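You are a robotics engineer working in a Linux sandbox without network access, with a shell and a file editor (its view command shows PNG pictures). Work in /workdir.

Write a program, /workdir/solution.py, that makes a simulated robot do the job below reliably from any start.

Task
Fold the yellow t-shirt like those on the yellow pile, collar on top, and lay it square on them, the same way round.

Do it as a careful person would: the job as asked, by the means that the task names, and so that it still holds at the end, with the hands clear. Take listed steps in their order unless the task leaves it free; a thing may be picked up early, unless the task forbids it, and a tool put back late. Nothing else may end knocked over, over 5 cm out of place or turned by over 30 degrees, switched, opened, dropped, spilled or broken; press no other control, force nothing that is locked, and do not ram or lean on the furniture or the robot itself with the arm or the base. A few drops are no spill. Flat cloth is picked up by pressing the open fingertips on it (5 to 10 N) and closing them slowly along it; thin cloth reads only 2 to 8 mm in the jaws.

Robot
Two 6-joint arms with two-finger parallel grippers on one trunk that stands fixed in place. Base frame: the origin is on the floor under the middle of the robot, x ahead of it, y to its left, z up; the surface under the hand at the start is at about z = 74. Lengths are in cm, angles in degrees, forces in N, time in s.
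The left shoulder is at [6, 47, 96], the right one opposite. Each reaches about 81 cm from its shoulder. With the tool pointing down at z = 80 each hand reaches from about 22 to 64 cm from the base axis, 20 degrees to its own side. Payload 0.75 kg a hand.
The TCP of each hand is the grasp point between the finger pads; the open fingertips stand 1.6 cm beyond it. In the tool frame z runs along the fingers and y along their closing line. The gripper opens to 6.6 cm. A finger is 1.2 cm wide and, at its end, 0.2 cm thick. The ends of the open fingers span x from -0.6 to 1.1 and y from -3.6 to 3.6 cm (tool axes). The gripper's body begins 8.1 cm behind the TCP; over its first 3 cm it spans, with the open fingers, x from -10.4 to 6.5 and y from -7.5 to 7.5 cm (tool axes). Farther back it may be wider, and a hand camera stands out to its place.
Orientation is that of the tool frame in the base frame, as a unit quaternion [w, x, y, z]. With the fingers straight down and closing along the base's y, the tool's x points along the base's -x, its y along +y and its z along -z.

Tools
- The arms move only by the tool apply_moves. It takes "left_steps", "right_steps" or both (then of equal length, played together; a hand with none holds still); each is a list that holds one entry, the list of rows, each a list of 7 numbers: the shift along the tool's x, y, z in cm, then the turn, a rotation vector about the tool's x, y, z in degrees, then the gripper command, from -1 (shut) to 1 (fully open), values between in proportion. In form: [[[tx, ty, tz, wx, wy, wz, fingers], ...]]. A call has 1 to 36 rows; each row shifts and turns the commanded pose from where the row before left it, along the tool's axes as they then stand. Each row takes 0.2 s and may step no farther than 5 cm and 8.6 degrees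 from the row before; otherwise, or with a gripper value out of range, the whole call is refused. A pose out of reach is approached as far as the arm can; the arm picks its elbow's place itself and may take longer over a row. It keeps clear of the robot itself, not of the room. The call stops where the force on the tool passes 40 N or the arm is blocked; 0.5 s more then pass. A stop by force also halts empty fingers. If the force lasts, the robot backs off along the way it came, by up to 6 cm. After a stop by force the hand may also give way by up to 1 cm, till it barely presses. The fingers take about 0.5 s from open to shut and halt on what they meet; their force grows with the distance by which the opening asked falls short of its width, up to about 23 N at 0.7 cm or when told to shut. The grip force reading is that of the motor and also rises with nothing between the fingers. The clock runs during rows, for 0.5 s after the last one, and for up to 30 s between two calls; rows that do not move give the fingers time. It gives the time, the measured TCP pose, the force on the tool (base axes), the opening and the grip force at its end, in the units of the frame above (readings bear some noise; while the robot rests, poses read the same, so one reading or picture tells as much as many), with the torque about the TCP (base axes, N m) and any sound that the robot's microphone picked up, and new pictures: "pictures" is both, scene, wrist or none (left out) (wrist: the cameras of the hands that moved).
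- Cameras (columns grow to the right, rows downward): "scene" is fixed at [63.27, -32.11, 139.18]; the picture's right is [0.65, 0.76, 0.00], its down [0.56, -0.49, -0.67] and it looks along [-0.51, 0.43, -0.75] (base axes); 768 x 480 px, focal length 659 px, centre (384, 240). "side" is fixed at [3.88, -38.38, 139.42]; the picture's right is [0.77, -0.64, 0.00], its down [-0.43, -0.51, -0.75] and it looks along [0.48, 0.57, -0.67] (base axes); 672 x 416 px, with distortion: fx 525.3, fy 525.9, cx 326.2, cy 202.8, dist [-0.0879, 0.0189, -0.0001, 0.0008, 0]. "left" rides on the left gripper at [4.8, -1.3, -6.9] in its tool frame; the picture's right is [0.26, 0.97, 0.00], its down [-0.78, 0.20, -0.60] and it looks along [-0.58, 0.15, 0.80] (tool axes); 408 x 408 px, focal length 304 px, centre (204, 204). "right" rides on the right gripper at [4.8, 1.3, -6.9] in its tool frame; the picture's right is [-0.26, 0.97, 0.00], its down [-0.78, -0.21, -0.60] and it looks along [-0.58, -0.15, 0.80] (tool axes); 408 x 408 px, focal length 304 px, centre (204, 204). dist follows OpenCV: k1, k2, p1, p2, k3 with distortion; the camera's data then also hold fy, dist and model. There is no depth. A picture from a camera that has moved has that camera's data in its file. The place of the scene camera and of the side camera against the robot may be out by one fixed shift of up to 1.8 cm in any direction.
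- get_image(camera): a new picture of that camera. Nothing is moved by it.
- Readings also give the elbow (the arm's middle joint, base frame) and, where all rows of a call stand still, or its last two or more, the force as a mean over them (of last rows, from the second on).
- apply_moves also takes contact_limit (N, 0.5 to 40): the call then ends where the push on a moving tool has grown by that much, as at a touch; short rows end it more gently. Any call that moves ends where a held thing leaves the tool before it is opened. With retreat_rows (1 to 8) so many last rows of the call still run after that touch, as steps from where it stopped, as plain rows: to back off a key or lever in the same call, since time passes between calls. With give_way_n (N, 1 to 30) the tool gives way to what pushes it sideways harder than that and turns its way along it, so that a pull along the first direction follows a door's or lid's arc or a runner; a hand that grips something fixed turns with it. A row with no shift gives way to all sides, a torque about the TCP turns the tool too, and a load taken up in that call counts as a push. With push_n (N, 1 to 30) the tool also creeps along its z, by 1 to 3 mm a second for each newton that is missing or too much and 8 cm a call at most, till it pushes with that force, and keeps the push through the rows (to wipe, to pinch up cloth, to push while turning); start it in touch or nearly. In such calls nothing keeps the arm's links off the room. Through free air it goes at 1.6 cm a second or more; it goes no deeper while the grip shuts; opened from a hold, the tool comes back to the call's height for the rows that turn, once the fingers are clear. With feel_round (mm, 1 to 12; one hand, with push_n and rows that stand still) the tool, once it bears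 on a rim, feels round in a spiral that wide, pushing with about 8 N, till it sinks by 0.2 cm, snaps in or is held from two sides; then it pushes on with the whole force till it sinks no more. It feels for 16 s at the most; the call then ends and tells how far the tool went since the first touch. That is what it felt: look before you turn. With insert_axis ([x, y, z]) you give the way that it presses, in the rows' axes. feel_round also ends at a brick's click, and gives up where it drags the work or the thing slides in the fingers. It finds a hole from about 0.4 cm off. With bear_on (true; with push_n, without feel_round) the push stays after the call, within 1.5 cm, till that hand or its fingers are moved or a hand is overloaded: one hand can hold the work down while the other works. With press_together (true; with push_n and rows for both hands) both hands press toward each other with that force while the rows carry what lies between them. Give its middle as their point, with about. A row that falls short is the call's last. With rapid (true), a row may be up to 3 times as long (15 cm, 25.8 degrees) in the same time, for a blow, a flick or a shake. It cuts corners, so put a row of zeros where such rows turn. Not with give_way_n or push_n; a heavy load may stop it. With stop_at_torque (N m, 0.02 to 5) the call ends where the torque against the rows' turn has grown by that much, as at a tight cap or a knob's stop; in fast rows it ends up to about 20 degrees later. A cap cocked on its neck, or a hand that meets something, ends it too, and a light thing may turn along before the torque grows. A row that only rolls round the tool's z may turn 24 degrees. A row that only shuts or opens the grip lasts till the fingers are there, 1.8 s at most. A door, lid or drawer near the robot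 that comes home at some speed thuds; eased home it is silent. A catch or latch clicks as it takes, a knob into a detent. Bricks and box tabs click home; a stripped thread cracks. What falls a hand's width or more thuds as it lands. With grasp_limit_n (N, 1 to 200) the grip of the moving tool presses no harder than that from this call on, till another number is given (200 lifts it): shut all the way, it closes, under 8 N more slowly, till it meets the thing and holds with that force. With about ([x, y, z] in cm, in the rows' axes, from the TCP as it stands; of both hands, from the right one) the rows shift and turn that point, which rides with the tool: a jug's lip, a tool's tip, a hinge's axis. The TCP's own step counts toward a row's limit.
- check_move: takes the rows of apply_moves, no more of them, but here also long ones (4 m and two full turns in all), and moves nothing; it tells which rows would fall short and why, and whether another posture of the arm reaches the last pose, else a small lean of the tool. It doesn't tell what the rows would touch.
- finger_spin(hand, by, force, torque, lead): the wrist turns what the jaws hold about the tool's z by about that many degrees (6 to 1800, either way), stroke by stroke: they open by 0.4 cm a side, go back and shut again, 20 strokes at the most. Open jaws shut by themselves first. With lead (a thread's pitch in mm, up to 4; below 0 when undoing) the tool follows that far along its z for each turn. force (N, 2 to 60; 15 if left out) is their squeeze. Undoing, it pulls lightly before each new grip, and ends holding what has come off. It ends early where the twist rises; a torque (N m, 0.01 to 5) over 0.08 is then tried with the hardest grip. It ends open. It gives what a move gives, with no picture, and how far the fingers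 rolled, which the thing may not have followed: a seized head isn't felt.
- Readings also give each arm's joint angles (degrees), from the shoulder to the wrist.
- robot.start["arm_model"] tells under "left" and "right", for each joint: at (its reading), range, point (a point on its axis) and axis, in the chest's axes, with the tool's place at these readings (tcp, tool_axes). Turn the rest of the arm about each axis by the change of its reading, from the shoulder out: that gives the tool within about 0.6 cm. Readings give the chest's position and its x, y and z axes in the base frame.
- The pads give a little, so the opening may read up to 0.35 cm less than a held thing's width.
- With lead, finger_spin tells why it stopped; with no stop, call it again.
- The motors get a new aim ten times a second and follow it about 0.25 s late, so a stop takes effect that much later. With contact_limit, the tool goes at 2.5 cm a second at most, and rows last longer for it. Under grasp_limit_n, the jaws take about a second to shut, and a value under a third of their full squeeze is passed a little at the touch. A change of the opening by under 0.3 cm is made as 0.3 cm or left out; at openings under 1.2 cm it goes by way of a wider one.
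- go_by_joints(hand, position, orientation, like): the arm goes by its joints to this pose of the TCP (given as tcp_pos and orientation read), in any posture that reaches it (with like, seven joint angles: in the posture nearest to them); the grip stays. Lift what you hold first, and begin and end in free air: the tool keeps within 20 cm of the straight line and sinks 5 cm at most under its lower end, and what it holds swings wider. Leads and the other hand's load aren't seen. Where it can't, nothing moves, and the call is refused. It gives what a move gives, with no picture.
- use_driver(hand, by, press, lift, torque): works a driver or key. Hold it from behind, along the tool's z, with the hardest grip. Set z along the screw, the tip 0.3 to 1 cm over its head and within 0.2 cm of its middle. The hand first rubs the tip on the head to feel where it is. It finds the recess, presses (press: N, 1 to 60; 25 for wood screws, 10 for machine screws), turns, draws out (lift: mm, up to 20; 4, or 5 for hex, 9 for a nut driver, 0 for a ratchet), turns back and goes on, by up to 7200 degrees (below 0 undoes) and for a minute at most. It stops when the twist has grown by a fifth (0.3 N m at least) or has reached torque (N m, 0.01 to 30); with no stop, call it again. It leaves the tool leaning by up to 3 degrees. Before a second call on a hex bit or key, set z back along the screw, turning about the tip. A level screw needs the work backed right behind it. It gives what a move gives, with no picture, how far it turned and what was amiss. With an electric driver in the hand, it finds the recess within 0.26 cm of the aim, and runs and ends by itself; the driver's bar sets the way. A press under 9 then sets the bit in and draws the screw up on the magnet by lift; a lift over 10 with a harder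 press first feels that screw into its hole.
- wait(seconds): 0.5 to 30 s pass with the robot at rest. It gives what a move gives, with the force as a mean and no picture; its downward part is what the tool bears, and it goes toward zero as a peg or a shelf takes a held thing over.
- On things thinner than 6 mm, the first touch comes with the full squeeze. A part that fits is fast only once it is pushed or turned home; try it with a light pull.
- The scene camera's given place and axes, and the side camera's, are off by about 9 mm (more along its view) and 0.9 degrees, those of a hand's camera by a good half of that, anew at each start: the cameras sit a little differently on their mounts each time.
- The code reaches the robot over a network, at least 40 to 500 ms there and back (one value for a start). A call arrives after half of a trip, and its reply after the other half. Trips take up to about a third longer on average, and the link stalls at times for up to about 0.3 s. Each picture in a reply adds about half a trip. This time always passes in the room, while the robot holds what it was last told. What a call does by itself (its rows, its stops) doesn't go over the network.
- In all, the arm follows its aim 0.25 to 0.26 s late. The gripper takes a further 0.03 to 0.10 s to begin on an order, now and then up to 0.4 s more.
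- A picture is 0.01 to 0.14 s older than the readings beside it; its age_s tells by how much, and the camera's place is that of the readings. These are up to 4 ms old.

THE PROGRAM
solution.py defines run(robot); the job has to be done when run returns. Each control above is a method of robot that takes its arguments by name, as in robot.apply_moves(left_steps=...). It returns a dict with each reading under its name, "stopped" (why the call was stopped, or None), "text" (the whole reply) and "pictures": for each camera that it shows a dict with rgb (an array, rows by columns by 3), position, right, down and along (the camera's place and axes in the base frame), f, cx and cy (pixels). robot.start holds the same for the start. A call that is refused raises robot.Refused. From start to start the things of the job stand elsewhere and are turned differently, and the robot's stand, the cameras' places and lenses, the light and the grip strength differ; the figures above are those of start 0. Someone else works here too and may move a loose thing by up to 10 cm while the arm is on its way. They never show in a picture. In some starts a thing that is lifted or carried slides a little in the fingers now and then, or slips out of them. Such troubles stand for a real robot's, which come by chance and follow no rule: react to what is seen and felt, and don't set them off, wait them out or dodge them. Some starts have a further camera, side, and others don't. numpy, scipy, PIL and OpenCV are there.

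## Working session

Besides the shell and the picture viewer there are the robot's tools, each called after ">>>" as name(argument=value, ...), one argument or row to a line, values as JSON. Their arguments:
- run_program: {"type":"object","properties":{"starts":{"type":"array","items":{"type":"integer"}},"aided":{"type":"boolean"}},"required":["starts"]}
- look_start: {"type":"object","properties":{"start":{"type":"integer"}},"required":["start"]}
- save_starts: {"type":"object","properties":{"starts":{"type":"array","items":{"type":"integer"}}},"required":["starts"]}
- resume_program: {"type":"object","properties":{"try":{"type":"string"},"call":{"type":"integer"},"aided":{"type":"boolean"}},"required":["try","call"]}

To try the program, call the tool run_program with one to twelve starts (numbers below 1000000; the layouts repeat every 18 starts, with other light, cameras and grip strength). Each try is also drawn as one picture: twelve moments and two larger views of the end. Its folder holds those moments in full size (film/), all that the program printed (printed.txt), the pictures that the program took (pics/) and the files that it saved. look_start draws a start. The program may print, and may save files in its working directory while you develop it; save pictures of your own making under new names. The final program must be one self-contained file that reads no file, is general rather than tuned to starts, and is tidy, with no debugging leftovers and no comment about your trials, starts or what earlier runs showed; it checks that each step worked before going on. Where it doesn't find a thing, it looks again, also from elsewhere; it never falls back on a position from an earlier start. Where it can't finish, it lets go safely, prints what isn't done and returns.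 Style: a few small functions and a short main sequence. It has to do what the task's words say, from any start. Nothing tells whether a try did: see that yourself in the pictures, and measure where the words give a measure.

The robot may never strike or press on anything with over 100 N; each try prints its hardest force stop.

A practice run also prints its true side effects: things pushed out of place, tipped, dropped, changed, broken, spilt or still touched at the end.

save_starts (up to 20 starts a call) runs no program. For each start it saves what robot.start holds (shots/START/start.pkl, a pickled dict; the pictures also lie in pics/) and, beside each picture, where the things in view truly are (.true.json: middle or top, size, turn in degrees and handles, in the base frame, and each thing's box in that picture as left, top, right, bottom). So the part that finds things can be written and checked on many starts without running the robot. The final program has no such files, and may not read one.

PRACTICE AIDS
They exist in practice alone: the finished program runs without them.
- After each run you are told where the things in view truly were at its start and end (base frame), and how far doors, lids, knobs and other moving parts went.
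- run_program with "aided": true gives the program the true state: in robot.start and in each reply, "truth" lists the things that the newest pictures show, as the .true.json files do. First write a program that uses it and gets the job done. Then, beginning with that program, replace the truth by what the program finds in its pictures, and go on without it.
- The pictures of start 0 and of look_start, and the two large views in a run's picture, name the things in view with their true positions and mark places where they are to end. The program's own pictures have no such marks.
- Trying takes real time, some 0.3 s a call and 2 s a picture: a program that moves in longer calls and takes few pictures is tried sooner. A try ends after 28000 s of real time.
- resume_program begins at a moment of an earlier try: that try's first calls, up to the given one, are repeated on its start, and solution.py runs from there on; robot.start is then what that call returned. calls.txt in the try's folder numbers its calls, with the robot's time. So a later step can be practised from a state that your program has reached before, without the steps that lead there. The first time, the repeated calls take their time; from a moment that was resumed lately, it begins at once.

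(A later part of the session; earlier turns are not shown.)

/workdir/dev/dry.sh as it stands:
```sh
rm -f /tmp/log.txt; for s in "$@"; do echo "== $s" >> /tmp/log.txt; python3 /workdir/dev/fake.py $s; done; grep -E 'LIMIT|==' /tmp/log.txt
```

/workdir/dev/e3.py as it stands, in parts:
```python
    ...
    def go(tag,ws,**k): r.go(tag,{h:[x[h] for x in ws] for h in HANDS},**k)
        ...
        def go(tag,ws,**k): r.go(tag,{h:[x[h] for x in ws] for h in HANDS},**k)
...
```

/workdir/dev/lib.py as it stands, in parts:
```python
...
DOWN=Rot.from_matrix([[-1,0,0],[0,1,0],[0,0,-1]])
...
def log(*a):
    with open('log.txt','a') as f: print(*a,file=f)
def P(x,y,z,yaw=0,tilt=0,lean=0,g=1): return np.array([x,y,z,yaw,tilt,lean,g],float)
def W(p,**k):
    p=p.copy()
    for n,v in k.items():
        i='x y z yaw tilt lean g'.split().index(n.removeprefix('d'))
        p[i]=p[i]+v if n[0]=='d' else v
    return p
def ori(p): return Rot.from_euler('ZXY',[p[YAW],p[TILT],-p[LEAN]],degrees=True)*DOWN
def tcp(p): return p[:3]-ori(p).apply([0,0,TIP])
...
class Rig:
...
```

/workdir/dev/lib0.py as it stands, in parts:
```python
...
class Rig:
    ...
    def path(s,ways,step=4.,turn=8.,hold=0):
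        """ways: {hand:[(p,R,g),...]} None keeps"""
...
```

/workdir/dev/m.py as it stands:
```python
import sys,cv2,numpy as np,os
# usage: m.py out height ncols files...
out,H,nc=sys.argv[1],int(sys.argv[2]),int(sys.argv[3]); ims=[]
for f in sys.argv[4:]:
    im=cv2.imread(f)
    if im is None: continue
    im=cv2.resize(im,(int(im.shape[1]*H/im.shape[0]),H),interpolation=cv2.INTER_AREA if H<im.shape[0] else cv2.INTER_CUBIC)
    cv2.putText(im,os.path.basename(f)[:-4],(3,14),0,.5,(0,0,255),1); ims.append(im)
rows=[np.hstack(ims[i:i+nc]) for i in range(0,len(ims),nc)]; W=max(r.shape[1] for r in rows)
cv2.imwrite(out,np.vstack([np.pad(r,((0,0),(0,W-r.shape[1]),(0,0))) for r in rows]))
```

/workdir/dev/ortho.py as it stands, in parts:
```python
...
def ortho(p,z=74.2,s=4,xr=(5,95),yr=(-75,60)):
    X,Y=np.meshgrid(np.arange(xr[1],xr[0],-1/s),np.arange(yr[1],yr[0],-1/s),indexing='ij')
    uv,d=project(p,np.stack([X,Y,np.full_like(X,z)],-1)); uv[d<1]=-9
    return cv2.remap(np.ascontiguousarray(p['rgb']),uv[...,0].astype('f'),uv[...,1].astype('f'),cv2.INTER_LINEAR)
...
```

>>> run_program(
  starts=[15,9,14,8,2,7,1,12,13,10],
  aided=true,
)

```text
start 15: the program ran to its end; ended at 57 s after 29 calls; force stops 0; side effects: club tee is still touched; picture: runs/005_start15/film.png
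truly, at the start (base frame, cm): yellow t-shirt middle [41.7, 2.0, 74.2], its own corners (two of the hem, then the upper outer ends) [[65.7, -13.4, 74.2], [63.9, 19.8, 74.2], [28.9, 26.6, 74.3], [31.5, -23.8, 74.3]], the middle of its top edge [21.4, 0.9, 74.2], 100% lying open; letter cube middle [26.1, 37.8, 75.6], turned -86.0 degrees; round bead middle [30.5, 40.2, 75.7], turned -74.0 degrees; letter cube middle [26.1, 42.6, 75.6], turned -90.0 degrees; end ball middle [30.5, 45.0, 75.7], turned -90.0 degrees; pin board middle [28.3, 45.0, 74.7], turned -90.0 degrees; letter cube middle [26.1, 47.4, 75.6], turned -94.0 degrees
truly, at the end (base frame, cm): yellow t-shirt middle [44.0, 2.9, 74.7], its own corners (two of the hem, then the upper outer ends) [[36.2, -18.8, 74.2], [56.2, -19.7, 75.1], [64.5, 15.3, 74.2], [42.3, 14.4, 74.1]], the middle of its top edge [45.3, 20.9, 74.7], 67% lying open; letter cube middle [26.1, 37.8, 75.6], turned -86.0 degrees; round bead middle [30.5, 40.2, 75.7], turned -74.0 degrees; letter cube middle [26.1, 42.6, 75.6], turned -90.0 degrees; end ball middle [30.5, 45.0, 75.7], turned -90.0 degrees; beadable pen middle [40.8, 45.0, 83.0], turned -90.0 degrees; pin board middle [28.3, 45.0, 74.7], turned -90.0 degrees; folded yellow t-shirt middle [51.7, -41.6, 77.1], turned -113.0 degrees; folded yellow t-shirt middle [51.2, -41.9, 75.0], turned -115.0 degrees; letter cube middle [26.1, 47.4, 75.6], turned -94.0 degrees; round bead middle [30.5, 49.8, 75.7], turned -82.0 degrees; letter cube middle [26.1, 52.2, 75.6], turned -98.0 degrees

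start 9: the program ran to its end; ended at 61 s after 29 calls; force stops 0; side effects: none; picture: runs/005_start9/film.png
truly, at the start (base frame, cm): yellow t-shirt middle [41.7, 2.0, 74.2], its own corners (two of the hem, then the upper outer ends) [[65.7, -13.5, 74.2], [63.9, 19.8, 74.2], [28.9, 26.6, 74.3], [31.5, -23.8, 74.3]], the middle of its top edge [21.4, 0.9, 74.2], 100% lying open; letter cube middle [26.1, 37.8, 75.6], turned -86.0 degrees; round bead middle [30.5, 40.2, 75.7], turned -74.0 degrees; beadable pen middle [40.8, 45.0, 83.0], turned -90.0 degrees; letter cube middle [26.1, 42.6, 75.6], turned -90.0 degrees; end ball middle [30.5, 45.0, 75.7], turned -90.0 degrees; folded yellow t-shirt middle [44.9, -42.2, 77.1], turned -114.0 degrees; pin board middle [28.3, 45.0, 74.7], turned -90.0 degrees; folded yellow t-shirt middle [44.3, -42.4, 75.0], turned -117.0 degrees; letter cube middle [26.1, 47.4, 75.6], turned -94.0 degrees; round bead middle [30.5, 49.8, 75.7], turned -82.0 degrees; letter cube middle [26.1, 52.2, 75.6], turned -98.0 degrees
truly, at the end (base frame, cm): yellow t-shirt middle [43.2, 2.1, 74.5], its own corners (two of the hem, then the upper outer ends) [[38.1, -20.3, 74.2], [58.0, -20.1, 74.2], [64.6, 15.1, 74.2], [39.9, 11.8, 74.1]], the middle of its top edge [40.0, 21.3, 74.2], 78% lying open; round bead middle [30.5, 40.2, 75.7], turned -74.0 degrees; folded yellow t-shirt middle [44.9, -42.2, 77.1], turned -114.0 degrees; folded yellow t-shirt middle [44.3, -42.4, 75.0], turned -117.0 degrees; end ball middle [30.5, 45.0, 75.7], turned -90.0 degrees; beadable pen middle [40.8, 45.0, 83.0], turned -90.0 degrees; pin board middle [28.3, 45.0, 74.7], turned -90.0 degrees; round bead middle [30.5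, 49.8, 75.7], turned -82.0 degrees

start 14: the program ran to its end; ended at 67 s after 29 calls; force stops 0; side effects: none; picture: runs/005_start14/film.png
truly, at the start (base frame, cm): yellow t-shirt middle [41.7, 2.0, 74.2], its own corners (two of the hem, then the upper outer ends) [[65.7, -13.5, 74.2], [63.9, 19.8, 74.2], [28.9, 26.6, 74.3], [31.5, -23.8, 74.3]], the middle of its top edge [21.4, 0.9, 74.2], 100% lying open; letter cube middle [26.1, 37.8, 75.6], turned -86.0 degrees; round bead middle [30.5, 40.2, 75.7], turned -74.0 degrees; beadable pen middle [40.8, 45.0, 83.0], turned -90.0 degrees; letter cube middle [26.1, 42.6, 75.6], turned -90.0 degrees; end ball middle [30.5, 45.0, 75.7], turned -90.0 degrees; pin board middle [28.3, 45.0, 74.7], turned -90.0 degrees; letter cube middle [26.1, 47.4, 75.6], turned -94.0 degrees; round bead middle [30.5, 49.8, 75.7], turned -82.0 degrees; letter cube middle [26.1, 52.2, 75.6], turned -98.0 degrees; folded yellow t-shirt middle [37.1, -38.7, 77.1], turned -88.0 degrees
truly, at the end (base frame, cm): yellow t-shirt middle [41.5, 2.9, 74.8], its own corners (two of the hem, then the upper outer ends) [[38.4, -19.7, 74.2], [46.4, -19.7, 74.2], [37.6, 14.3, 74.5], [42.5, 13.1, 74.1]], the middle of its top edge [42.1, 22.7, 74.2], 52% lying open; folded yellow t-shirt middle [37.1, -38.7, 77.1], turned -88.0 degrees; letter cube middle [26.1, 37.8, 75.6], turned -86.0 degrees; round bead middle [30.5, 40.2, 75.7], turned -74.0 degrees; beadable pen middle [40.8, 45.0, 83.0], turned -90.0 degrees; folded yellow t-shirt middle [37.0, -39.5, 75.0], turned -91.0 degrees; letter cube middle [26.1, 42.6, 75.6], turned -90.0 degrees; end ball middle [30.5, 45.0, 75.7], turned -90.0 degrees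; pin board middle [28.3, 45.0, 74.7], turned -90.0 degrees; letter cube middle [26.1, 47.4, 75.6], turned -94.0 degrees; round bead middle [30.5, 49.8, 75.7], turned -82.0 degrees; letter cube middle [26.1, 52.2, 75.6], turned -98.0 degrees

start 8: the program ran to its end; ended at 54 s after 29 calls; force stops 0; side effects: none; picture: runs/005_start8/film.png
truly, at the start (base frame, cm): yellow t-shirt middle [41.7, 2.0, 74.2], its own corners (two of the hem, then the upper outer ends) [[65.7, -13.5, 74.2], [63.9, 19.8, 74.2], [28.9, 26.6, 74.3], [31.5, -23.8, 74.3]], the middle of its top edge [21.4, 0.9, 74.2], 100% lying open; letter cube middle [26.1, 37.8, 75.6], turned -86.0 degrees; round bead middle [30.5, 40.2, 75.7], turned -74.0 degrees; letter cube middle [26.1, 42.6, 75.6], turned -90.0 degrees
truly, at the end (base frame, cm): yellow t-shirt middle [39.9, 2.4, 74.9], its own corners (two of the hem, then the upper outer ends) [[37.6, -20.1, 74.2], [46.1, -19.8, 74.2], [40.9, 13.7, 75.2], [38.9, 13.8, 74.1]], the middle of its top edge [40.5, 21.7, 74.2], 53% lying open; letter cube middle [26.1, 37.8, 75.6], turned -86.0 degrees; round bead middle [30.5, 40.2, 75.7], turned -74.0 degrees; folded yellow t-shirt middle [39.8, -42.4, 77.1], turned -120.0 degrees; beadable pen middle [40.8, 45.0, 83.0], turned -90.0 degrees; letter cube middle [26.1, 42.6, 75.6], turned -90.0 degrees; folded yellow t-shirt middle [39.1, -42.6, 75.0], turned -122.0 degrees; end ball middle [30.5, 45.0, 75.7], turned -90.0 degrees; pin board middle [28.3, 45.0, 74.7], turned -90.0 degrees; letter cube middle [26.1, 47.4, 75.6], turned -94.0 degrees; round bead middle [30.5, 49.8, 75.7], turned -82.0 degrees; letter cube middle [26.1, 52.2, 75.6], turned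 -98.0 degrees

start 2: the program ran to its end; ended at 44 s after 29 calls; force stops 0; side effects: none; picture: runs/005_start2/film.png
truly, at the start (base frame, cm): yellow t-shirt middle [41.7, 2.0, 74.2], its own corners (two of the hem, then the upper outer ends) [[65.7, -13.4, 74.2], [63.9, 19.8, 74.2], [28.9, 26.6, 74.3], [31.5, -23.8, 74.3]], the middle of its top edge [21.4, 0.9, 74.2], 100% lying open; letter cube middle [26.1, 37.8, 75.6], turned -86.0 degrees; round bead middle [30.5, 40.2, 75.7], turned -74.0 degrees; beadable pen middle [40.8, 45.0, 83.0], turned -90.0 degrees; folded yellow t-shirt middle [34.1, -44.0, 77.1], turned -75.0 degrees; letter cube middle [26.1, 42.6, 75.6], turned -90.0 degrees; end ball middle [30.5, 45.0, 75.7], turned -90.0 degrees; folded yellow t-shirt middle [34.3, -44.3, 75.0], turned -77.0 degrees; pin board middle [28.3, 45.0, 74.7], turned -90.0 degrees; letter cube middle [26.1, 47.4, 75.6], turned -94.0 degrees; round bead middle [30.5, 49.8, 75.7], turned -82.0 degrees
truly, at the end (base frame, cm): yellow t-shirt middle [43.4, 3.1, 74.5], its own corners (two of the hem, then the upper outer ends) [[38.0, -19.2, 74.2], [58.0, -19.4, 74.3], [65.2, 15.5, 74.1], [42.2, 13.2, 74.1]], the middle of its top edge [40.0, 22.6, 74.2], 78% lying open; letter cube middle [26.1, 37.8, 75.6], turned -86.0 degrees; round bead middle [30.5, 40.2, 75.7], turned -74.0 degrees; folded yellow t-shirt middle [34.1, -44.0, 77.1], turned -75.0 degrees; folded yellow t-shirt middle [34.3, -44.3, 75.0], turned -77.0 degrees; letter cube middle [26.1, 42.6, 75.6], turned -90.0 degrees; end ball middle [30.5, 45.0, 75.7], turned -90.0 degrees; beadable pen middle [40.8, 45.0, 83.0], turned -90.0 degrees; pin board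 middle [28.3, 45.0, 74.7], turned -90.0 degrees; letter cube middle [26.1, 47.4, 75.6], turned -94.0 degrees; round bead middle [30.5, 49.8, 75.7], turned -82.0 degrees; letter cube middle [26.1, 52.2, 75.6], turned -98.0 degrees

start 7: the program ran to its end; ended at 46 s after 29 calls; force stops 1, the hardest at 46 N; side effects: none; picture: runs/005_start7/film.png
truly, at the start (base frame, cm): yellow t-shirt middle [41.7, 2.0, 74.2], its own corners (two of the hem, then the upper outer ends) [[65.7, -13.5, 74.2], [63.9, 19.8, 74.2], [28.9, 26.6, 74.3], [31.5, -23.8, 74.3]], the middle of its top edge [21.4, 0.9, 74.2], 100% lying open; beadable pen middle [40.8, 45.0, 83.0], turned -90.0 degrees; end ball middle [30.5, 45.0, 75.7], turned -90.0 degrees; pin board middle [28.3, 45.0, 74.7], turned -90.0 degrees; round bead middle [30.5, 49.8, 75.7], turned -82.0 degrees; leaflet middle [74.2, 41.5, 87.3], turned -90.0 degrees; letter cube middle [26.1, 52.2, 75.6], turned -98.0 degrees
truly, at the end (base frame, cm): yellow t-shirt middle [45.3, 6.7, 75.0], its own corners (two of the hem, then the upper outer ends) [[37.5, -14.4, 74.2], [56.5, -16.6, 74.2], [62.7, 18.1, 74.5], [42.5, 15.4, 74.4]], the middle of its top edge [42.1, 24.6, 75.3], 63% lying open; letter cube middle [26.1, 37.8, 75.6], turned -86.0 degrees; round bead middle [30.5, 40.2, 75.7], turned -74.0 degrees; letter cube middle [26.1, 42.6, 75.6], turned -90.0 degrees; end ball middle [30.5, 45.0, 75.7], turned -90.0 degrees; folded yellow t-shirt middle [46.0, -45.0, 77.1], turned -71.0 degrees; pin board middle [28.3, 45.0, 74.7], turned -90.0 degrees; folded yellow t-shirt middle [46.2, -45.5, 75.0], turned -74.0 degrees; beadable pen middle [40.8, 45.0, 83.0], turned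 -90.0 degrees; letter cube middle [26.1, 47.4, 75.6], turned -94.0 degrees; round bead middle [30.5, 49.8, 75.7], turned -82.0 degrees; letter cube middle [26.1, 52.2, 75.6], turned -98.0 degrees

start 1: the program ran to its end; ended at 62 s after 29 calls; force stops 0; side effects: none; picture: runs/005_start1/film.png
truly, at the start (base frame, cm): yellow t-shirt middle [41.7, 2.0, 74.2], its own corners (two of the hem, then the upper outer ends) [[65.7, -13.5, 74.2], [63.9, 19.8, 74.2], [28.9, 26.6, 74.3], [31.5, -23.8, 74.3]], the middle of its top edge [21.4, 0.9, 74.2], 100% lying open; letter cube middle [26.1, 37.8, 75.6], turned -86.0 degrees; round bead middle [30.5, 40.2, 75.7], turned -74.0 degrees; folded yellow t-shirt middle [42.4, -41.2, 77.1], turned -121.0 degrees; beadable pen middle [40.8, 45.0, 83.0], turned -90.0 degrees; folded yellow t-shirt middle [41.7, -41.4, 75.0], turned -124.0 degrees; letter cube middle [26.1, 42.6, 75.6], turned -90.0 degrees; end ball middle [30.5, 45.0, 75.7], turned -90.0 degrees; pin board middle [28.3, 45.0, 74.7], turned -90.0 degrees; letter cube middle [26.1, 47.4, 75.6], turned -94.0 degrees; round bead middle [30.5, 49.8, 75.7], turned -82.0 degrees; letter cube middle [26.1, 52.2, 75.6], turned -98.0 degrees
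truly, at the end (base frame, cm): yellow t-shirt middle [41.0, 3.0, 75.0], its own corners (two of the hem, then the upper outer ends) [[34.9, -19.1, 74.2], [47.4, -19.2, 74.2], [37.8, 13.1, 74.5], [42.1, 13.7, 74.1]], the middle of its top edge [40.4, 22.5, 74.2], 51% lying open; letter cube middle [26.1, 37.8, 75.6], turned -86.0 degrees; round bead middle [30.5, 40.2, 75.7], turned -74.0 degrees; folded yellow t-shirt middle [42.4, -41.2, 77.1], turned -121.0 degrees; beadable pen middle [40.8, 45.0, 83.0], turned -90.0 degrees; letter cube middle [26.1, 42.6, 75.6], turned -90.0 degrees; folded yellow t-shirt middle [41.7, -41.4, 75.0], turned -124.0 degrees; end ball middle [30.5, 45.0, 75.7], turned -90.0 degrees; pin board middle [28.3, 45.0, 74.7], turned -90.0 degrees; letter cube middle [26.1, 47.4, 75.6], turned -94.0 degrees; round bead middle [30.5, 49.8, 75.7], turned -82.0 degrees; letter cube middle [26.1, 52.2, 75.6], turned -98.0 degrees

start 12: the program ran to its end; ended at 24 s after 17 calls; force stops 0; side effects: none; picture: runs/005_start12/film.png
truly, at the start (base frame, cm): yellow t-shirt middle [41.7, 2.0, 74.2], its own corners (two of the hem, then the upper outer ends) [[65.7, -13.5, 74.2], [63.9, 19.8, 74.2], [28.9, 26.6, 74.3], [31.5, -23.8, 74.3]], the middle of its top edge [21.4, 0.9, 74.2], 100% lying open; letter cube middle [26.1, 37.8, 75.6], turned -86.0 degrees; round bead middle [30.5, 40.2, 75.7], turned -74.0 degrees; beadable pen middle [40.8, 45.0, 83.0], turned -90.0 degrees; letter cube middle [26.1, 42.6, 75.6], turned -90.0 degrees; folded yellow t-shirt middle [41.6, -41.2, 77.1], turned -82.0 degrees; pin board middle [28.3, 45.0, 74.7], turned -90.0 degrees; folded yellow t-shirt middle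 [41.8, -41.4, 75.0], turned -84.0 degrees; round bead middle [30.5, 49.8, 75.7], turned -82.0 degrees
truly, at the end (base frame, cm): yellow t-shirt middle [52.1, 1.2, 74.7], its own corners (two of the hem, then the upper outer ends) [[31.4, -14.4, 74.2], [34.3, 17.7, 75.1], [60.2, 24.6, 74.5], [61.5, -23.0, 74.7]], the middle of its top edge [57.2, 1.3, 74.6], 78% lying open; letter cube middle [26.1, 37.8, 75.6], turned -86.0 degrees; round bead middle [30.5, 40.2, 75.7], turned -74.0 degrees; beadable pen middle [40.8, 45.0, 83.0], turned -90.0 degrees; folded yellow t-shirt middle [41.6, -41.2, 77.1], turned -82.0 degrees; letter cube middle [26.1, 42.6, 75.6], turned -90.0 degrees; end ball middle [30.5, 45.0, 75.7], turned -90.0 degrees; folded yellow t-shirt middle [41.8, -41.4, 75.0], turned -84.0 degrees; pin board middle [28.3, 45.0, 74.7], turned -90.0 degrees; letter cube middle [26.1, 47.4, 75.6], turned -94.0 degrees; round bead middle [30.5, 49.8, 75.7], turned -82.0 degrees; letter cube middle [26.1, 52.2, 75.6], turned -98.0 degrees

start 13: the program ran to its end; ended at 26 s after 17 calls; force stops 0; side effects: none; picture: runs/005_start13/film.png
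truly, at the start (base frame, cm): yellow t-shirt middle [41.7, 2.0, 74.2], its own corners (two of the hem, then the upper outer ends) [[65.7, -13.5, 74.2], [63.9, 19.8, 74.2], [28.9, 26.6, 74.3], [31.5, -23.8, 74.3]], the middle of its top edge [21.4, 0.9, 74.2], 100% lying open; folded yellow t-shirt middle [35.8, -37.7, 77.1], turned -58.0 degrees; folded yellow t-shirt middle [36.1, -38.9, 75.0], turned -61.0 degrees; letter cube middle [26.1, 37.8, 75.6], turned -86.0 degrees; round bead middle [30.5, 40.2, 75.7], turned -74.0 degrees; letter cube middle [26.1, 42.6, 75.6], turned -90.0 degrees
truly, at the end (base frame, cm): yellow t-shirt middle [51.8, 2.0, 74.8], its own corners (two of the hem, then the upper outer ends) [[35.8, -12.0, 74.1], [34.6, 16.5, 75.1], [57.8, 23.0, 74.9], [55.8, -15.5, 74.2]], the middle of its top edge [57.1, 1.7, 74.6], 71% lying open; folded yellow t-shirt middle [35.8, -37.7, 77.1], turned -58.0 degrees; letter cube middle [26.1, 37.8, 75.6], turned -86.0 degrees; round bead middle [30.5, 40.2, 75.7], turned -74.0 degrees; folded yellow t-shirt middle [36.1, -38.9, 75.0], turned -61.0 degrees; beadable pen middle [40.8, 45.0, 83.0], turned -90.0 degrees; letter cube middle [26.1, 42.6, 75.6], turned -90.0 degrees; end ball middle [30.5, 45.0, 75.7], turned -90.0 degrees; pin board middle [28.3, 45.0, 74.7], turned -90.0 degrees; letter cube middle [26.1, 47.4, 75.6], turned -94.0 degrees; round bead middle [30.5, 49.8, 75.7], turned -82.0 degrees; letter cube middle [26.1, 52.2, 75.6], turned -98.0 degrees

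start 10: the program ran to its end; ended at 25 s after 17 calls; force stops 0; side effects: none; picture: runs/005_start10/film.png
truly, at the start (base frame, cm): yellow t-shirt middle [41.7, 2.0, 74.2], its own corners (two of the hem, then the upper outer ends) [[65.7, -13.5, 74.2], [63.9, 19.8, 74.2], [28.9, 26.6, 74.3], [31.5, -23.8, 74.3]], the middle of its top edge [21.4, 0.9, 74.2], 100% lying open; letter cube middle [26.1, 37.8, 75.6], turned -86.0 degrees; round bead middle [30.5, 40.2, 75.7], turned -74.0 degrees; beadable pen middle [40.8, 45.0, 83.0], turned -90.0 degrees; letter cube middle [26.1, 42.6, 75.6], turned -90.0 degrees; end ball middle [30.5, 45.0, 75.7], turned -90.0 degrees; pin board middle [28.3, 45.0, 74.7], turned -90.0 degrees; folded yellow t-shirt middle [37.8, -45.2, 77.1], turned -109.0 degrees; letter cube middle [26.1, 47.4, 75.6], turned -94.0 degrees; round bead middle [30.5, 49.8, 75.7], turned -82.0 degrees; folded yellow t-shirt middle [37.3, -45.8, 75.0], turned -111.0 degrees; letter cube middle [26.1, 52.2, 75.6], turned -98.0 degrees
truly, at the end (base frame, cm): yellow t-shirt middle [54.2, 1.6, 74.5], its own corners (two of the hem, then the upper outer ends) [[33.5, -13.2, 74.3], [34.0, 17.6, 74.2], [62.9, 26.4, 75.7], [63.2, -22.7, 75.9]], the middle of its top edge [56.8, 1.7, 74.8], 78% lying open; letter cube middle [26.1, 37.8, 75.6], turned -86.0 degrees; round bead middle [30.5, 40.2, 75.7], turned -74.0 degrees; beadable pen middle [40.8, 45.0, 83.0], turned -90.0 degrees; letter cube middle [26.1, 42.6, 75.6], turned -90.0 degrees; folded yellow t-shirt middle [37.8, -45.2, 77.1], turned -109.0 degrees; end ball middle [30.5, 45.0, 75.7], turned -90.0 degrees; pin board middle [28.3, 45.0, 74.7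], turned -90.0 degrees; folded yellow t-shirt middle [37.3, -45.8, 75.0], turned -111.0 degrees; letter cube middle [26.1, 47.4, 75.6], turned -94.0 degrees; round bead middle [30.5, 49.8, 75.7], turned -82.0 degrees; letter cube middle [26.1, 52.2, 75.6], turned -98.0 degrees
```

```bash
cd /workdir/runs; for s in 15 9 14 8 2 7 1; do echo == $s; grep -E 'pinch|stopped|reach|block' 005_start$s/log.txt | sed -E 's/ +/ /g; s/\[[^]]*\] off \[[^]]*\]//' | cut -c1-170; done; cat > /workdir/dev/fin.py <<'E'
import sys,glob,json,cv2,numpy as np,os
sys.path.insert(0,'/workdir/dev')
from ortho import ortho
def load(f):
    p=json.load(open(f[:-4]+'.json'))
    for k in('position','right','down','along'): p[k]=np.array(p[k])
    p['rgb']=cv2.imread(f); return p
E
python3 /workdir/dev/m.py /workdir/dev/v.png 300 3 $(for s in 14:scene 8:side 1:side 9:side 2:scene 15:side 12:side 13:side 10:side; do ls 005_start${s%:*}/pics/*_${s#*:}.png | tail -1; done)
```

```text
== 15
 8 pinch t=27.5 w=195 l  F [-0.1 1.7 13.8] w 0.76 
 8 pinch t=27.5 w=195 r  F [-3.3 -2.2 13.5] w 0.68 
 14 open t=37.6 w=287 l  F [ 1.2 -0.3 -4.1] w 2.33 ["left hand out of reach, approached as far as the arm can: row 2 (row 2: the arm would meet the robot's body; short by
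 14 open t=37.6 w=287 r  F [ 1. 2. -3.] w 2.35 ["left hand out of reach, approached as far as the arm can: row 2 (row 2: the arm would meet the robot's body; short by 0.3
 15 away t=39.0 w=296 l  F [ 0.9 -2.1 -3.2] w 4.12 ["left hand out of reach, approached as far as the arm can: row 1 (row 1: the arm would meet the robot's body; short by
 15 away t=39.0 w=296 r  F [ 4. 3.1 -4.1] w 4.15 ["left hand out of reach, approached as far as the arm can: row 1 (row 1: the arm would meet the robot's body; short by 2
 18 above t=41.9 w=316 l  F [-1.7 2. 1.4] w 4.27 ['left hand out of reach, approached as far as the arm can: row 5 (row 5: joint 4 at its end (1 is at the shoulder); shor
 18 above t=41.9 w=316 r  F [-2. -1.4 1.7] w 4.2 ['left hand out of reach, approached as far as the arm can: row 5 (row 5: joint 4 at its end (1 is at the shoulder); shor
 19 down t=43.6 w=328 l  F [-3.8 1.1 7.6] w 3.2 ['left hand out of reach, approached as far as the arm can: row 5 (row 5: joint 4 at its end (1 is at the shoulder); short
 19 down t=43.6 w=328 r  F [-2.2 -1.3 2.1] w 3.3 ['left hand out of reach, approached as far as the arm can: row 5 (row 5: joint 4 at its end (1 is at the shoulder); shor
 20 pinch t=46.0 w=346 l  F [-0.3 -1. 2.1] w 0.0 
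 20 pinch t=46.0 w=346 r  F [-0.9 -0.7 0.7] w 0.0 
 21 lift t=46.9 w=355 l  F [ 1.3 -0.5 -3.7] w 0.0 ['right hand out of reach, approached as far as the arm can: row 1 (row 1: joint 4 at its end (1 is at the shoulder); sh
 21 lift t=46.9 w=355 r  F [-1.2 -0.3 0.7] w 0.0 ['right hand out of reach, approached as far as the arm can: row 1 (row 1: joint 4 at its end (1 is at the shoulder); sho
 22 lower t=48.4 w=366 l  F [-0.2 0.1 -3. ] w 0.0 ['left hand out of reach, approached as far as the arm can: row 2 (row 2: joint 4 at its end (1 is at the shoulder); sho
 22 lower t=48.4 w=366 r  F [-2.8 -1.6 1.5] w 0.0 ['left hand out of reach, approached as far as the arm can: row 2 (row 2: joint 4 at its end (1 is at the shoulder); sho
 23 lower t=49.6 w=375 l  F [-0.2 -0.6 -1.9] w 0.0 ['right hand out of reach, approached as far as the arm can: row 1 (row 1: joint 4 at its end (1 is at the shoulder); s
 23 lower t=49.6 w=375 r  F [-1.4 -1.7 0.7] w 0.0 ['right hand out of reach, approached as far as the arm can: row 1 (row 1: joint 4 at its end (1 is at the shoulder); sh
 27 away t=55.5 w=399 l  F [0.3 0.4 0.8] w 3.8 ["left hand out of reach, approached as far as the arm can: row 1 (row 1: the arm would meet the robot's body; short by 1.3
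 27 away t=55.5 w=399 r  F [ 0.7 -0.1 2.7] w 3.8 ["left hand out of reach, approached as far as the arm can: row 1 (row 1: the arm would meet the robot's body; short by 1
== 9
 8 pinch t=28.1 w=230 l  F [-1.1 1.4 8.1] w 0.3 
 8 pinch t=28.1 w=230 r  F [ 0.2 -0.5 8.2] w 0.66 
 14 open t=38.0 w=317 l  F [ 3.2 -1.7 -4.8] w 2.28 ["left hand out of reach, approached as far as the arm can: row 3 (row 3: the arm would meet the robot's body; short by
 14 open t=38.0 w=317 r  F [ 1.9 2.1 -2.8] w 2.34 ["left hand out of reach, approached as far as the arm can: row 3 (row 3: the arm would meet the robot's body; short by 
 15 away t=39.0 w=320 l  F [ 3. -2.9 -3.6] w 4.08 ["left hand out of reach, approached as far as the arm can: row 1 (row 1: the arm would meet the robot's body; short by 
 15 away t=39.0 w=320 r  F [ 1.3 2.7 -2.2] w 4.14 ["left hand out of reach, approached as far as the arm can: row 1 (row 1: the arm would meet the robot's body; short by 
 18 above t=41.8 w=325 l  F [-2.3 2. 1.8] w 4.92 ['left hand out of reach, approached as far as the arm can: row 5 (row 5: joint 4 at its end (1 is at the shoulder); shor
 18 above t=41.8 w=325 r  F [-3.2 -1.8 1.4] w 4.95 ['left hand out of reach, approached as far as the arm can: row 5 (row 5: joint 4 at its end (1 is at the shoulder); sh
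 19 down t=43.6 w=333 l  F [-2.7 1.7 9.3] w 4.29 ['left hand out of reach, approached as far as the arm can: row 5 (row 5: joint 4 at its end (1 is at the shoulder); shor
 19 down t=43.6 w=333 r  F [-1.3 -2.5 1.6] w 4.23 ['left hand out of reach, approached as far as the arm can: row 5 (row 5: joint 4 at its end (1 is at the shoulder); sho
 20 pinch t=52.2 w=390 l  F [-1.3 0.6 0.1] w 0.0 
 20 pinch t=52.2 w=390 r  F [-1.2 -1.1 0.6] w 0.0 
 21 lift t=53.2 w=398 l  F [ 1.5 -2.2 -2.4] w 0.0 ['right hand out of reach, approached as far as the arm can: row 1 (row 1: joint 4 at its end (1 is at the shoulder); sh
 21 lift t=53.2 w=398 r  F [-1.5 -0.1 -0.5] w 0.0 ['right hand out of reach, approached as far as the arm can: row 1 (row 1: joint 4 at its end (1 is at the shoulder); sh
 22 lower t=54.4 w=401 l  F [ 0. 0.9 -4.1] w 0.0 ['left hand out of reach, approached as far as the arm can: row 1 (row 1: joint 4 at its end (1 is at the shoulder); shor
 22 lower t=54.4 w=401 r  F [-2.4 -2.6 1. ] w 0.0 ['left hand out of reach, approached as far as the arm can: row 1 (row 1: joint 4 at its end (1 is at the shoulder); sho
 23 lower t=55.8 w=403 l  F [-1.4 0.8 -1.1] w 0.0 ['left hand out of reach, approached as far as the arm can: row 2 (row 2: joint 4 at its end (1 is at the shoulder); sho
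 23 lower t=55.8 w=403 r  F [-3. -2.5 1.8] w 0.0 ['left hand out of reach, approached as far as the arm can: row 2 (row 2: joint 4 at its end (1 is at the shoulder); shor
 27 away t=60.3 w=412 l  F [-0.6 1.4 1.5] w 3.81 ["left hand out of reach, approached as far as the arm can: row 1 (row 1: the arm would meet the robot's body; short by 1
 27 away t=60.3 w=412 r  F [0.7 1.3 1.3] w 3.81 ["left hand out of reach, approached as far as the arm can: row 1 (row 1: the arm would meet the robot's body; short by 1.
== 14
 8 pinch t=28.2 w=187 l  F [-1.5 2.6 14.4] w 0.34 
 8 pinch t=28.2 w=187 r  F [-1.1 -1.5 11.7] w 0.68 
 20 pinch t=53.9 w=381 l  F [-0.4 0.3 15.6] w 0.72 
 20 pinch t=53.9 w=381 r  F [-0.4 0.4 10.2] w 0.38 
== 8
 8 pinch t=21.5 w=122 l  F [1.2 1. 7.1] w 0.37 
 8 pinch t=21.5 w=122 r  F [ 0.3 0.1 10.5] w 0.41 
 20 pinch t=41.0 w=330 l  F [-3. 0.9 9.7] w 0.31 
 20 pinch t=41.0 w=330 r  F [-2.6 -0.5 12.2] w 0.37 
== 2
 8 pinch t=21.1 w=122 l  F [-1.1 1.1 13.5] w 0.23 
 8 pinch t=21.1 w=122 r  F [ 0.7 -0.3 7.5] w 0.22 
 14 open t=29.4 w=210 l  F [ 1. -2.5 -2.7] w 2.31 ["left hand out of reach, approached as far as the arm can: row 3 (row 3: the arm would meet the robot's body; short by 
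 14 open t=29.4 w=210 r  F [ 1.8 2.8 -2.9] w 2.31 ["left hand out of reach, approached as far as the arm can: row 3 (row 3: the arm would meet the robot's body; short by 
 15 away t=30.7 w=213 l  F [ 1.1 -3.4 -2.5] w 4.11 ["left hand out of reach, approached as far as the arm can: row 1 (row 1: the arm would meet the robot's body; short by
 15 away t=30.7 w=213 r  F [ 1.9 2.2 -2.6] w 4.11 ["left hand out of reach, approached as far as the arm can: row 1 (row 1: the arm would meet the robot's body; short by 
 18 above t=32.8 w=225 l  F [-2.2 1.4 2.5] w 3.72 ['left hand out of reach, approached as far as the arm can: row 5 (row 5: joint 4 at its end (1 is at the shoulder); sho
 18 above t=32.8 w=225 r  F [-1.7 -1.3 0.5] w 3.8 ['left hand out of reach, approached as far as the arm can: row 5 (row 5: joint 4 at its end (1 is at the shoulder); sho
 19 down t=34.5 w=230 l  F [-2.2 1.6 1.7] w 2.63 ['left hand out of reach, approached as far as the arm can: row 5 (row 5: joint 4 at its end (1 is at the shoulder); shor
 19 down t=34.5 w=230 r  F [-1.7 -1.3 0.9] w 2.69 ['left hand out of reach, approached as far as the arm can: row 5 (row 5: joint 4 at its end (1 is at the shoulder); sho
 20 pinch t=37.2 w=235 l  F [-1.9 0.8 2. ] w 0.0 
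 20 pinch t=37.2 w=235 r  F [-1.7 -1.2 0.7] w 0.0 
 21 lift t=37.9 w=238 l  F [ 2.7 -0.7 -4.4] w 0.0 ['right hand out of reach, approached as far as the arm can: row 1 (row 1: joint 4 at its end (1 is at the shoulder); sh
 21 lift t=37.9 w=238 r  F [-1.2 -0.5 1.3] w 0.0 ['right hand out of reach, approached as far as the arm can: row 1 (row 1: joint 4 at its end (1 is at the shoulder); sho
 22 lower t=39.0 w=240 l  F [-0.7 -0.6 -3.2] w 0.0 ['left hand out of reach, approached as far as the arm can: row 2 (row 2: joint 4 at its end (1 is at the shoulder); sh
 22 lower t=39.0 w=240 r  F [-2.5 -2.5 0.4] w 0.0 ['left hand out of reach, approached as far as the arm can: row 2 (row 2: joint 4 at its end (1 is at the shoulder); sho
 23 lower t=39.9 w=242 l  F [-0.7 0.9 -1.5] w 0.0 ['right hand out of reach, approached as far as the arm can: row 1 (row 1: joint 4 at its end (1 is at the shoulder); sh
 23 lower t=39.9 w=242 r  F [-2.9 -1.9 0.6] w 0.0 ['right hand out of reach, approached as far as the arm can: row 1 (row 1: joint 4 at its end (1 is at the shoulder); sh
 27 away t=43.8 w=249 l  F [0.1 0.9 0.5] w 3.82 ["left hand out of reach, approached as far as the arm can: row 1 (row 1: the arm would meet the robot's body; short by 0.
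 27 away t=43.8 w=249 r  F [0.4 0.2 1.3] w 3.8 ["left hand out of reach, approached as far as the arm can: row 1 (row 1: the arm would meet the robot's body; short by 0.9
== 7
 8 pinch t=21.5 w=154 l  F [-1.2 1. 11.7] w 0.32 
 8 pinch t=21.5 w=154 r  F [0. 0.7 4.1] w 0.23 
 11 lower t=27.9 w=217 l  F [ 1.8 -2.8 2.3] w 0.32 ["left hand out of reach, approached as far as the arm can: row 4 (row 4: the arm would meet the robot's body; short by
 11 lower t=27.9 w=217 r  F [1.3 3.6 1.4] w 0.23 ["left hand out of reach, approached as far as the arm can: row 4 (row 4: the arm would meet the robot's body; short by 0
 14 open t=29.5 w=234 l  F [ 1.4 -1. 0.6] w 2.32 ["left hand out of reach, approached as far as the arm can: row 2 (row 2: the arm would meet the robot's body; short by 1
 14 open t=29.5 w=234 r  F [ 1. 2.8 -3.1] w 2.32 ["left hand out of reach, approached as far as the arm can: row 2 (row 2: the arm would meet the robot's body; short by 1
 15 away t=30.3 w=241 l  F [1.4 0.2 2. ] w 4.12 ["left hand out of reach, approached as far as the arm can: row 1 (row 1: the arm would meet the robot's body; short by 3.
 15 away t=30.3 w=241 r  F [ 1.2 1.6 -2.6] w 4.12 ["left hand out of reach, approached as far as the arm can: row 1 (row 1: the arm would meet the robot's body; short by 
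 18 above t=31.7 w=246 l  F [ 0.2 -0.5 0.4] w 6.0 ['stops so far: 1, the hardest at 46 N', 'stopped in row 3 (left hand): the force on the tool passed its limit at 46 N (
 18 above t=31.7 w=246 r  F [ 1.7 2.4 -3.2] w 5.17 ['stops so far: 1, the hardest at 46 N', 'stopped in row 3 (left hand): the force on the tool passed its limit at 46 N 
 20 pinch t=36.0 w=274 l  F [0.8 0.1 4.1] w 0.41 ['stops so far: 1, the hardest at 46 N']
 20 pinch t=36.0 w=274 r  F [-1.1 -0.3 1.6] w 0.0 ['stops so far: 1, the hardest at 46 N']
 21 lift t=37.4 w=288 l  F [ 2.4 -2.7 -3.6] w 0.41 ["left hand out of reach, approached as far as the arm can: row 3 (row 3: the arm would meet the robot's body; short by
 21 lift t=37.4 w=288 r  F [ 2.2 2.7 -3.1] w 0.0 ["left hand out of reach, approached as far as the arm can: row 3 (row 3: the arm would meet the robot's body; short by 1
 27 away t=45.1 w=339 l  F [0.2 1.6 1.6] w 4.23 ["left hand out of reach, approached as far as the arm can: row 2 (row 2: the arm would meet the robot's body; short by 1.
 27 away t=45.1 w=339 r  F [-0.5 0.5 0.9] w 4.3 ["left hand out of reach, approached as far as the arm can: row 2 (row 2: the arm would meet the robot's body; short by 1.
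== 1
 8 pinch t=22.1 w=140 l  F [-0.3 1.1 11. ] w 0.32 
 8 pinch t=22.1 w=140 r  F [-0.9 -1.7 10.4] w 0.32 
 20 pinch t=47.8 w=340 l  F [-3.9 2.3 13. ] w 0.64 
 20 pinch t=47.8 w=340 r  F [-2.6 -1.7 9.9] w 0.28 
```

View /workdir/dev/v.png

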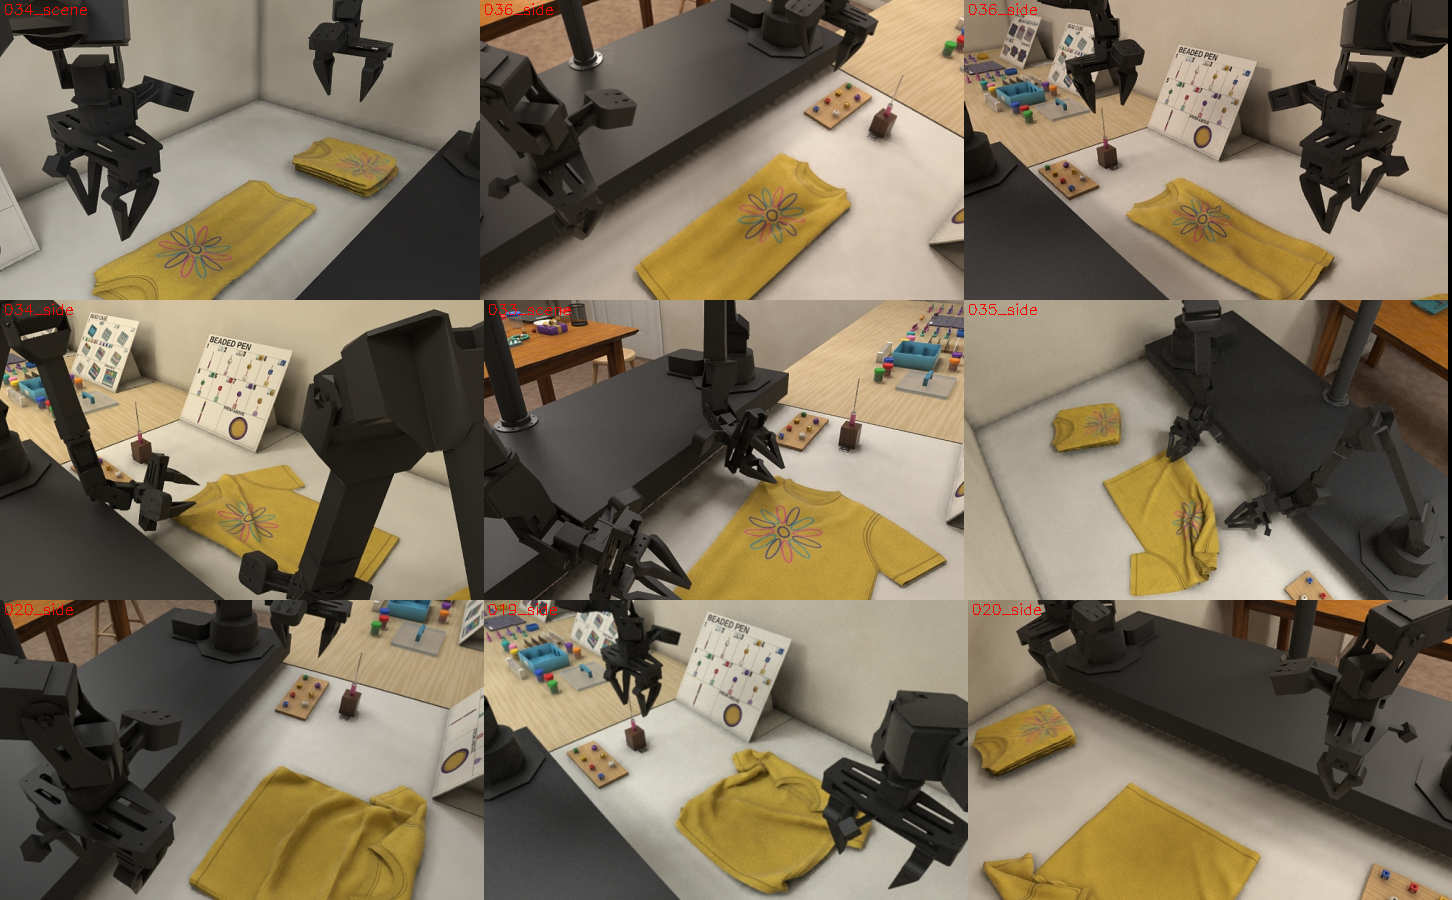

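```bash
cd /workdir
cat > dev/e4.py <<'E'
def run(robot):
    r=Rig(robot)
    r.go('a',right=[W(r.p['right'],z=100),P(42,-44,100,-90)])
    def ok(q):
        p=r.p['right']; m=W(q,z=95,x=q[X]+8); rows=[]
        for a,b in((p,m),(m,q)): rows.append([*map(float,ori(a).inv().apply(tcp(b)-tcp(a))),*map(float,(ori(a).inv()*ori(b)).as_rotvec(degrees=True)),1.])
        return robot.check_move(right_steps=[rows])['text']
    log(ok(P(25,-46,79.5,-90,30,0))); log(ok(P(35,-46,79.5,-90,0,0)))
    for cx,cy,yw in [(34.1,-44,-75),(35.8,-37.7,-58),(37.2,-45.5,-57),(36.3,-45,-118),(37.1,-38.7,-88),(39,-47.8,-103),(41.6,-41.2,-82)]:
        d=np.radians(yw+90); x,y=cx-9.5*np.cos(d),cy-9.5*np.sin(d)
        for lean in(-35,0,35):
            out=[]
            for tilt in(-10,0,10,20,30):
                t=ok(P(x,y,79.5,yw,tilt,lean)); out.append('ok' if 'short' not in t or 'no row' in t.lower() else t[t.find('(row'):][:45] if '(row' in t else t[:60])
            log(round(x,1),round(y,1),yw,'lean',lean,out)
E
cat dev/lib.py dev/e4.py > solution.py
```

```text
(no output)
```

>>> run_program(
  starts=[6],
)

```text
start 6: the program ran to its end; ended at 22 s after 108 calls; force stops 0; side effects: none; picture: runs/006_start6/film.png
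truly, at the start (base frame, cm): yellow t-shirt middle [41.7, 2.0, 74.2], its own corners (two of the hem, then the upper outer ends) [[65.7, -13.5, 74.2], [63.9, 19.8, 74.2], [28.9, 26.6, 74.3], [31.5, -23.8, 74.3]], the middle of its top edge [21.4, 0.9, 74.2], 100% lying open; letter cube middle [26.1, 37.8, 75.6], turned -86.0 degrees; round bead middle [30.5, 40.2, 75.7], turned -74.0 degrees; beadable pen middle [40.8, 45.0, 83.0], turned -90.0 degrees; letter cube middle [26.1, 42.6, 75.6], turned -90.0 degrees; end ball middle [30.5, 45.0, 75.7], turned -90.0 degrees; pin board middle [28.3, 45.0, 74.7], turned -90.0 degrees; letter cube middle [26.1, 47.4, 75.6], turned -94.0 degrees; round bead middle [30.5, 49.8, 75.7], turned -82.0 degrees
truly, at the end (base frame, cm): yellow t-shirt middle [41.7, 2.0, 74.2], its own corners (two of the hem, then the upper outer ends) [[65.7, -13.5, 74.2], [63.9, 19.8, 74.2], [28.9, 26.6, 74.3], [31.5, -23.8, 74.3]], the middle of its top edge [21.4, 0.9, 74.2], 100% lying open; folded yellow t-shirt middle [50.4, -37.5, 77.1], turned -76.0 degrees; folded yellow t-shirt middle [50.7, -37.7, 75.0], turned -79.0 degrees; letter cube middle [26.1, 37.8, 75.6], turned -86.0 degrees; round bead middle [30.5, 40.2, 75.7], turned -74.0 degrees; beadable pen middle [40.8, 45.0, 83.0], turned -90.0 degrees; letter cube middle [26.1, 42.6, 75.6], turned -90.0 degrees; end ball middle [30.5, 45.0, 75.7], turned -90.0 degrees; pin board middle [28.3, 45.0, 74.7], turned -90.0 degrees; letter cube middle [26.1, 47.4, 75.6], turned -94.0 degrees; round bead middle [30.5, 49.8, 75.7], turned -82.0 degrees
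```

```bash
cd /workdir; cut -c1-420 runs/006_start6/log.txt | sed "s/the arm would meet the robot's body/BODY/g; s/(row 2: //g"
```

```text
  1 a       t=3.2 w=3 r [ 42. -44. 100. -90.   0.   0.   1.] off [-0.4  0.  -0.5  0.3 -0.6 -0.9] F [-3.8 -0.7 -1.3] w 6.59 
right hand would fall short: row 2 BODY; short by 5.3 cm and 0.0 degrees; no clear posture reaches the last pose from here; it does with the tool turned by [0.0, 30.0, 1.0] degrees about the base axes)
every row is in reach
24.9 -46.5 -75 lean -35 ['ok', 'ok', 'ok', "BODY; ", "BODY; "]
24.9 -46.5 -75 lean 0 ['ok', 'ok', "BODY; ", "BODY; ", "BODY; "]
24.9 -46.5 -75 lean 35 ['ok', "BODY; ", "BODY; ", "BODY; ", 'joint 6 at its end (1 is at the shoul']
27.7 -42.7 -58 lean -35 ['ok', 'ok', 'ok', 'ok', 'ok']
27.7 -42.7 -58 lean 0 ['ok', 'ok', 'ok', 'ok', 'ok']
27.7 -42.7 -58 lean 35 ['ok', 'ok', 'ok', 'joint 6 at its end (1 is at the shoul', 'joint 6 at its end (1 is at the shoul']
29.2 -50.7 -57 lean -35 ['ok', 'ok', 'ok', 'ok', 'ok']
29.2 -50.7 -57 lean 0 ['ok', 'ok', 'ok', 'ok', 'ok']
29.2 -50.7 -57 lean 35 ['ok', 'ok', 'ok', 'joint 6 at its end (1 is at the shoul', 'joint 6 at its end (1 is at the shoul']
27.9 -40.5 -118 lean -35 ['ok', 'ok', "BODY; ", "BODY; ", "BODY; "]
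27.9 -40.5 -118 lean 0 ['ok', 'ok', 'ok', 'joint 6 at its end (1 is at the shoul', 'joint 6 at its end (1 is at the shoul']
27.9 -40.5 -118 lean 35 ['ok', 'ok', 'ok', 'joint 6 at its end (1 is at the shoul', 'joint 6 at its end (1 is at the shoul']
27.6 -39.0 -88 lean -35 ['ok', 'ok', 'ok', 'ok', "BODY; "]
27.6 -39.0 -88 lean 0 ['ok', 'ok', 'ok', 'ok', 'joint 6 at its end (1 is at the shoul']
27.6 -39.0 -88 lean 35 ['ok', 'ok', 'ok', 'joint 6 at its end (1 is at the shoul', 'joint 6 at its end (1 is at the shoul']
29.7 -45.7 -103 lean -35 ['ok', 'ok', 'ok', 'ok', 'ok']
29.7 -45.7 -103 lean 0 ['ok', 'ok', 'ok', 'ok', 'joint 6 at its end (1 is at the shoul']
29.7 -45.7 -103 lean 35 ['ok', 'ok', 'ok', 'joint 6 at its end (1 is at the shoul', 'joint 6 at its end (1 is at the shoul']
32.2 -42.5 -82 lean -35 ['ok', 'ok', 'ok', 'ok', 'ok']
32.2 -42.5 -82 lean 0 ['ok', 'ok', 'ok', 'ok', 'ok']
32.2 -42.5 -82 lean 35 ['ok', 'ok', 'ok', 'joint 6 at its end (1 is at the shoul', 'joint 6 at its end (1 is at the shoul']
```

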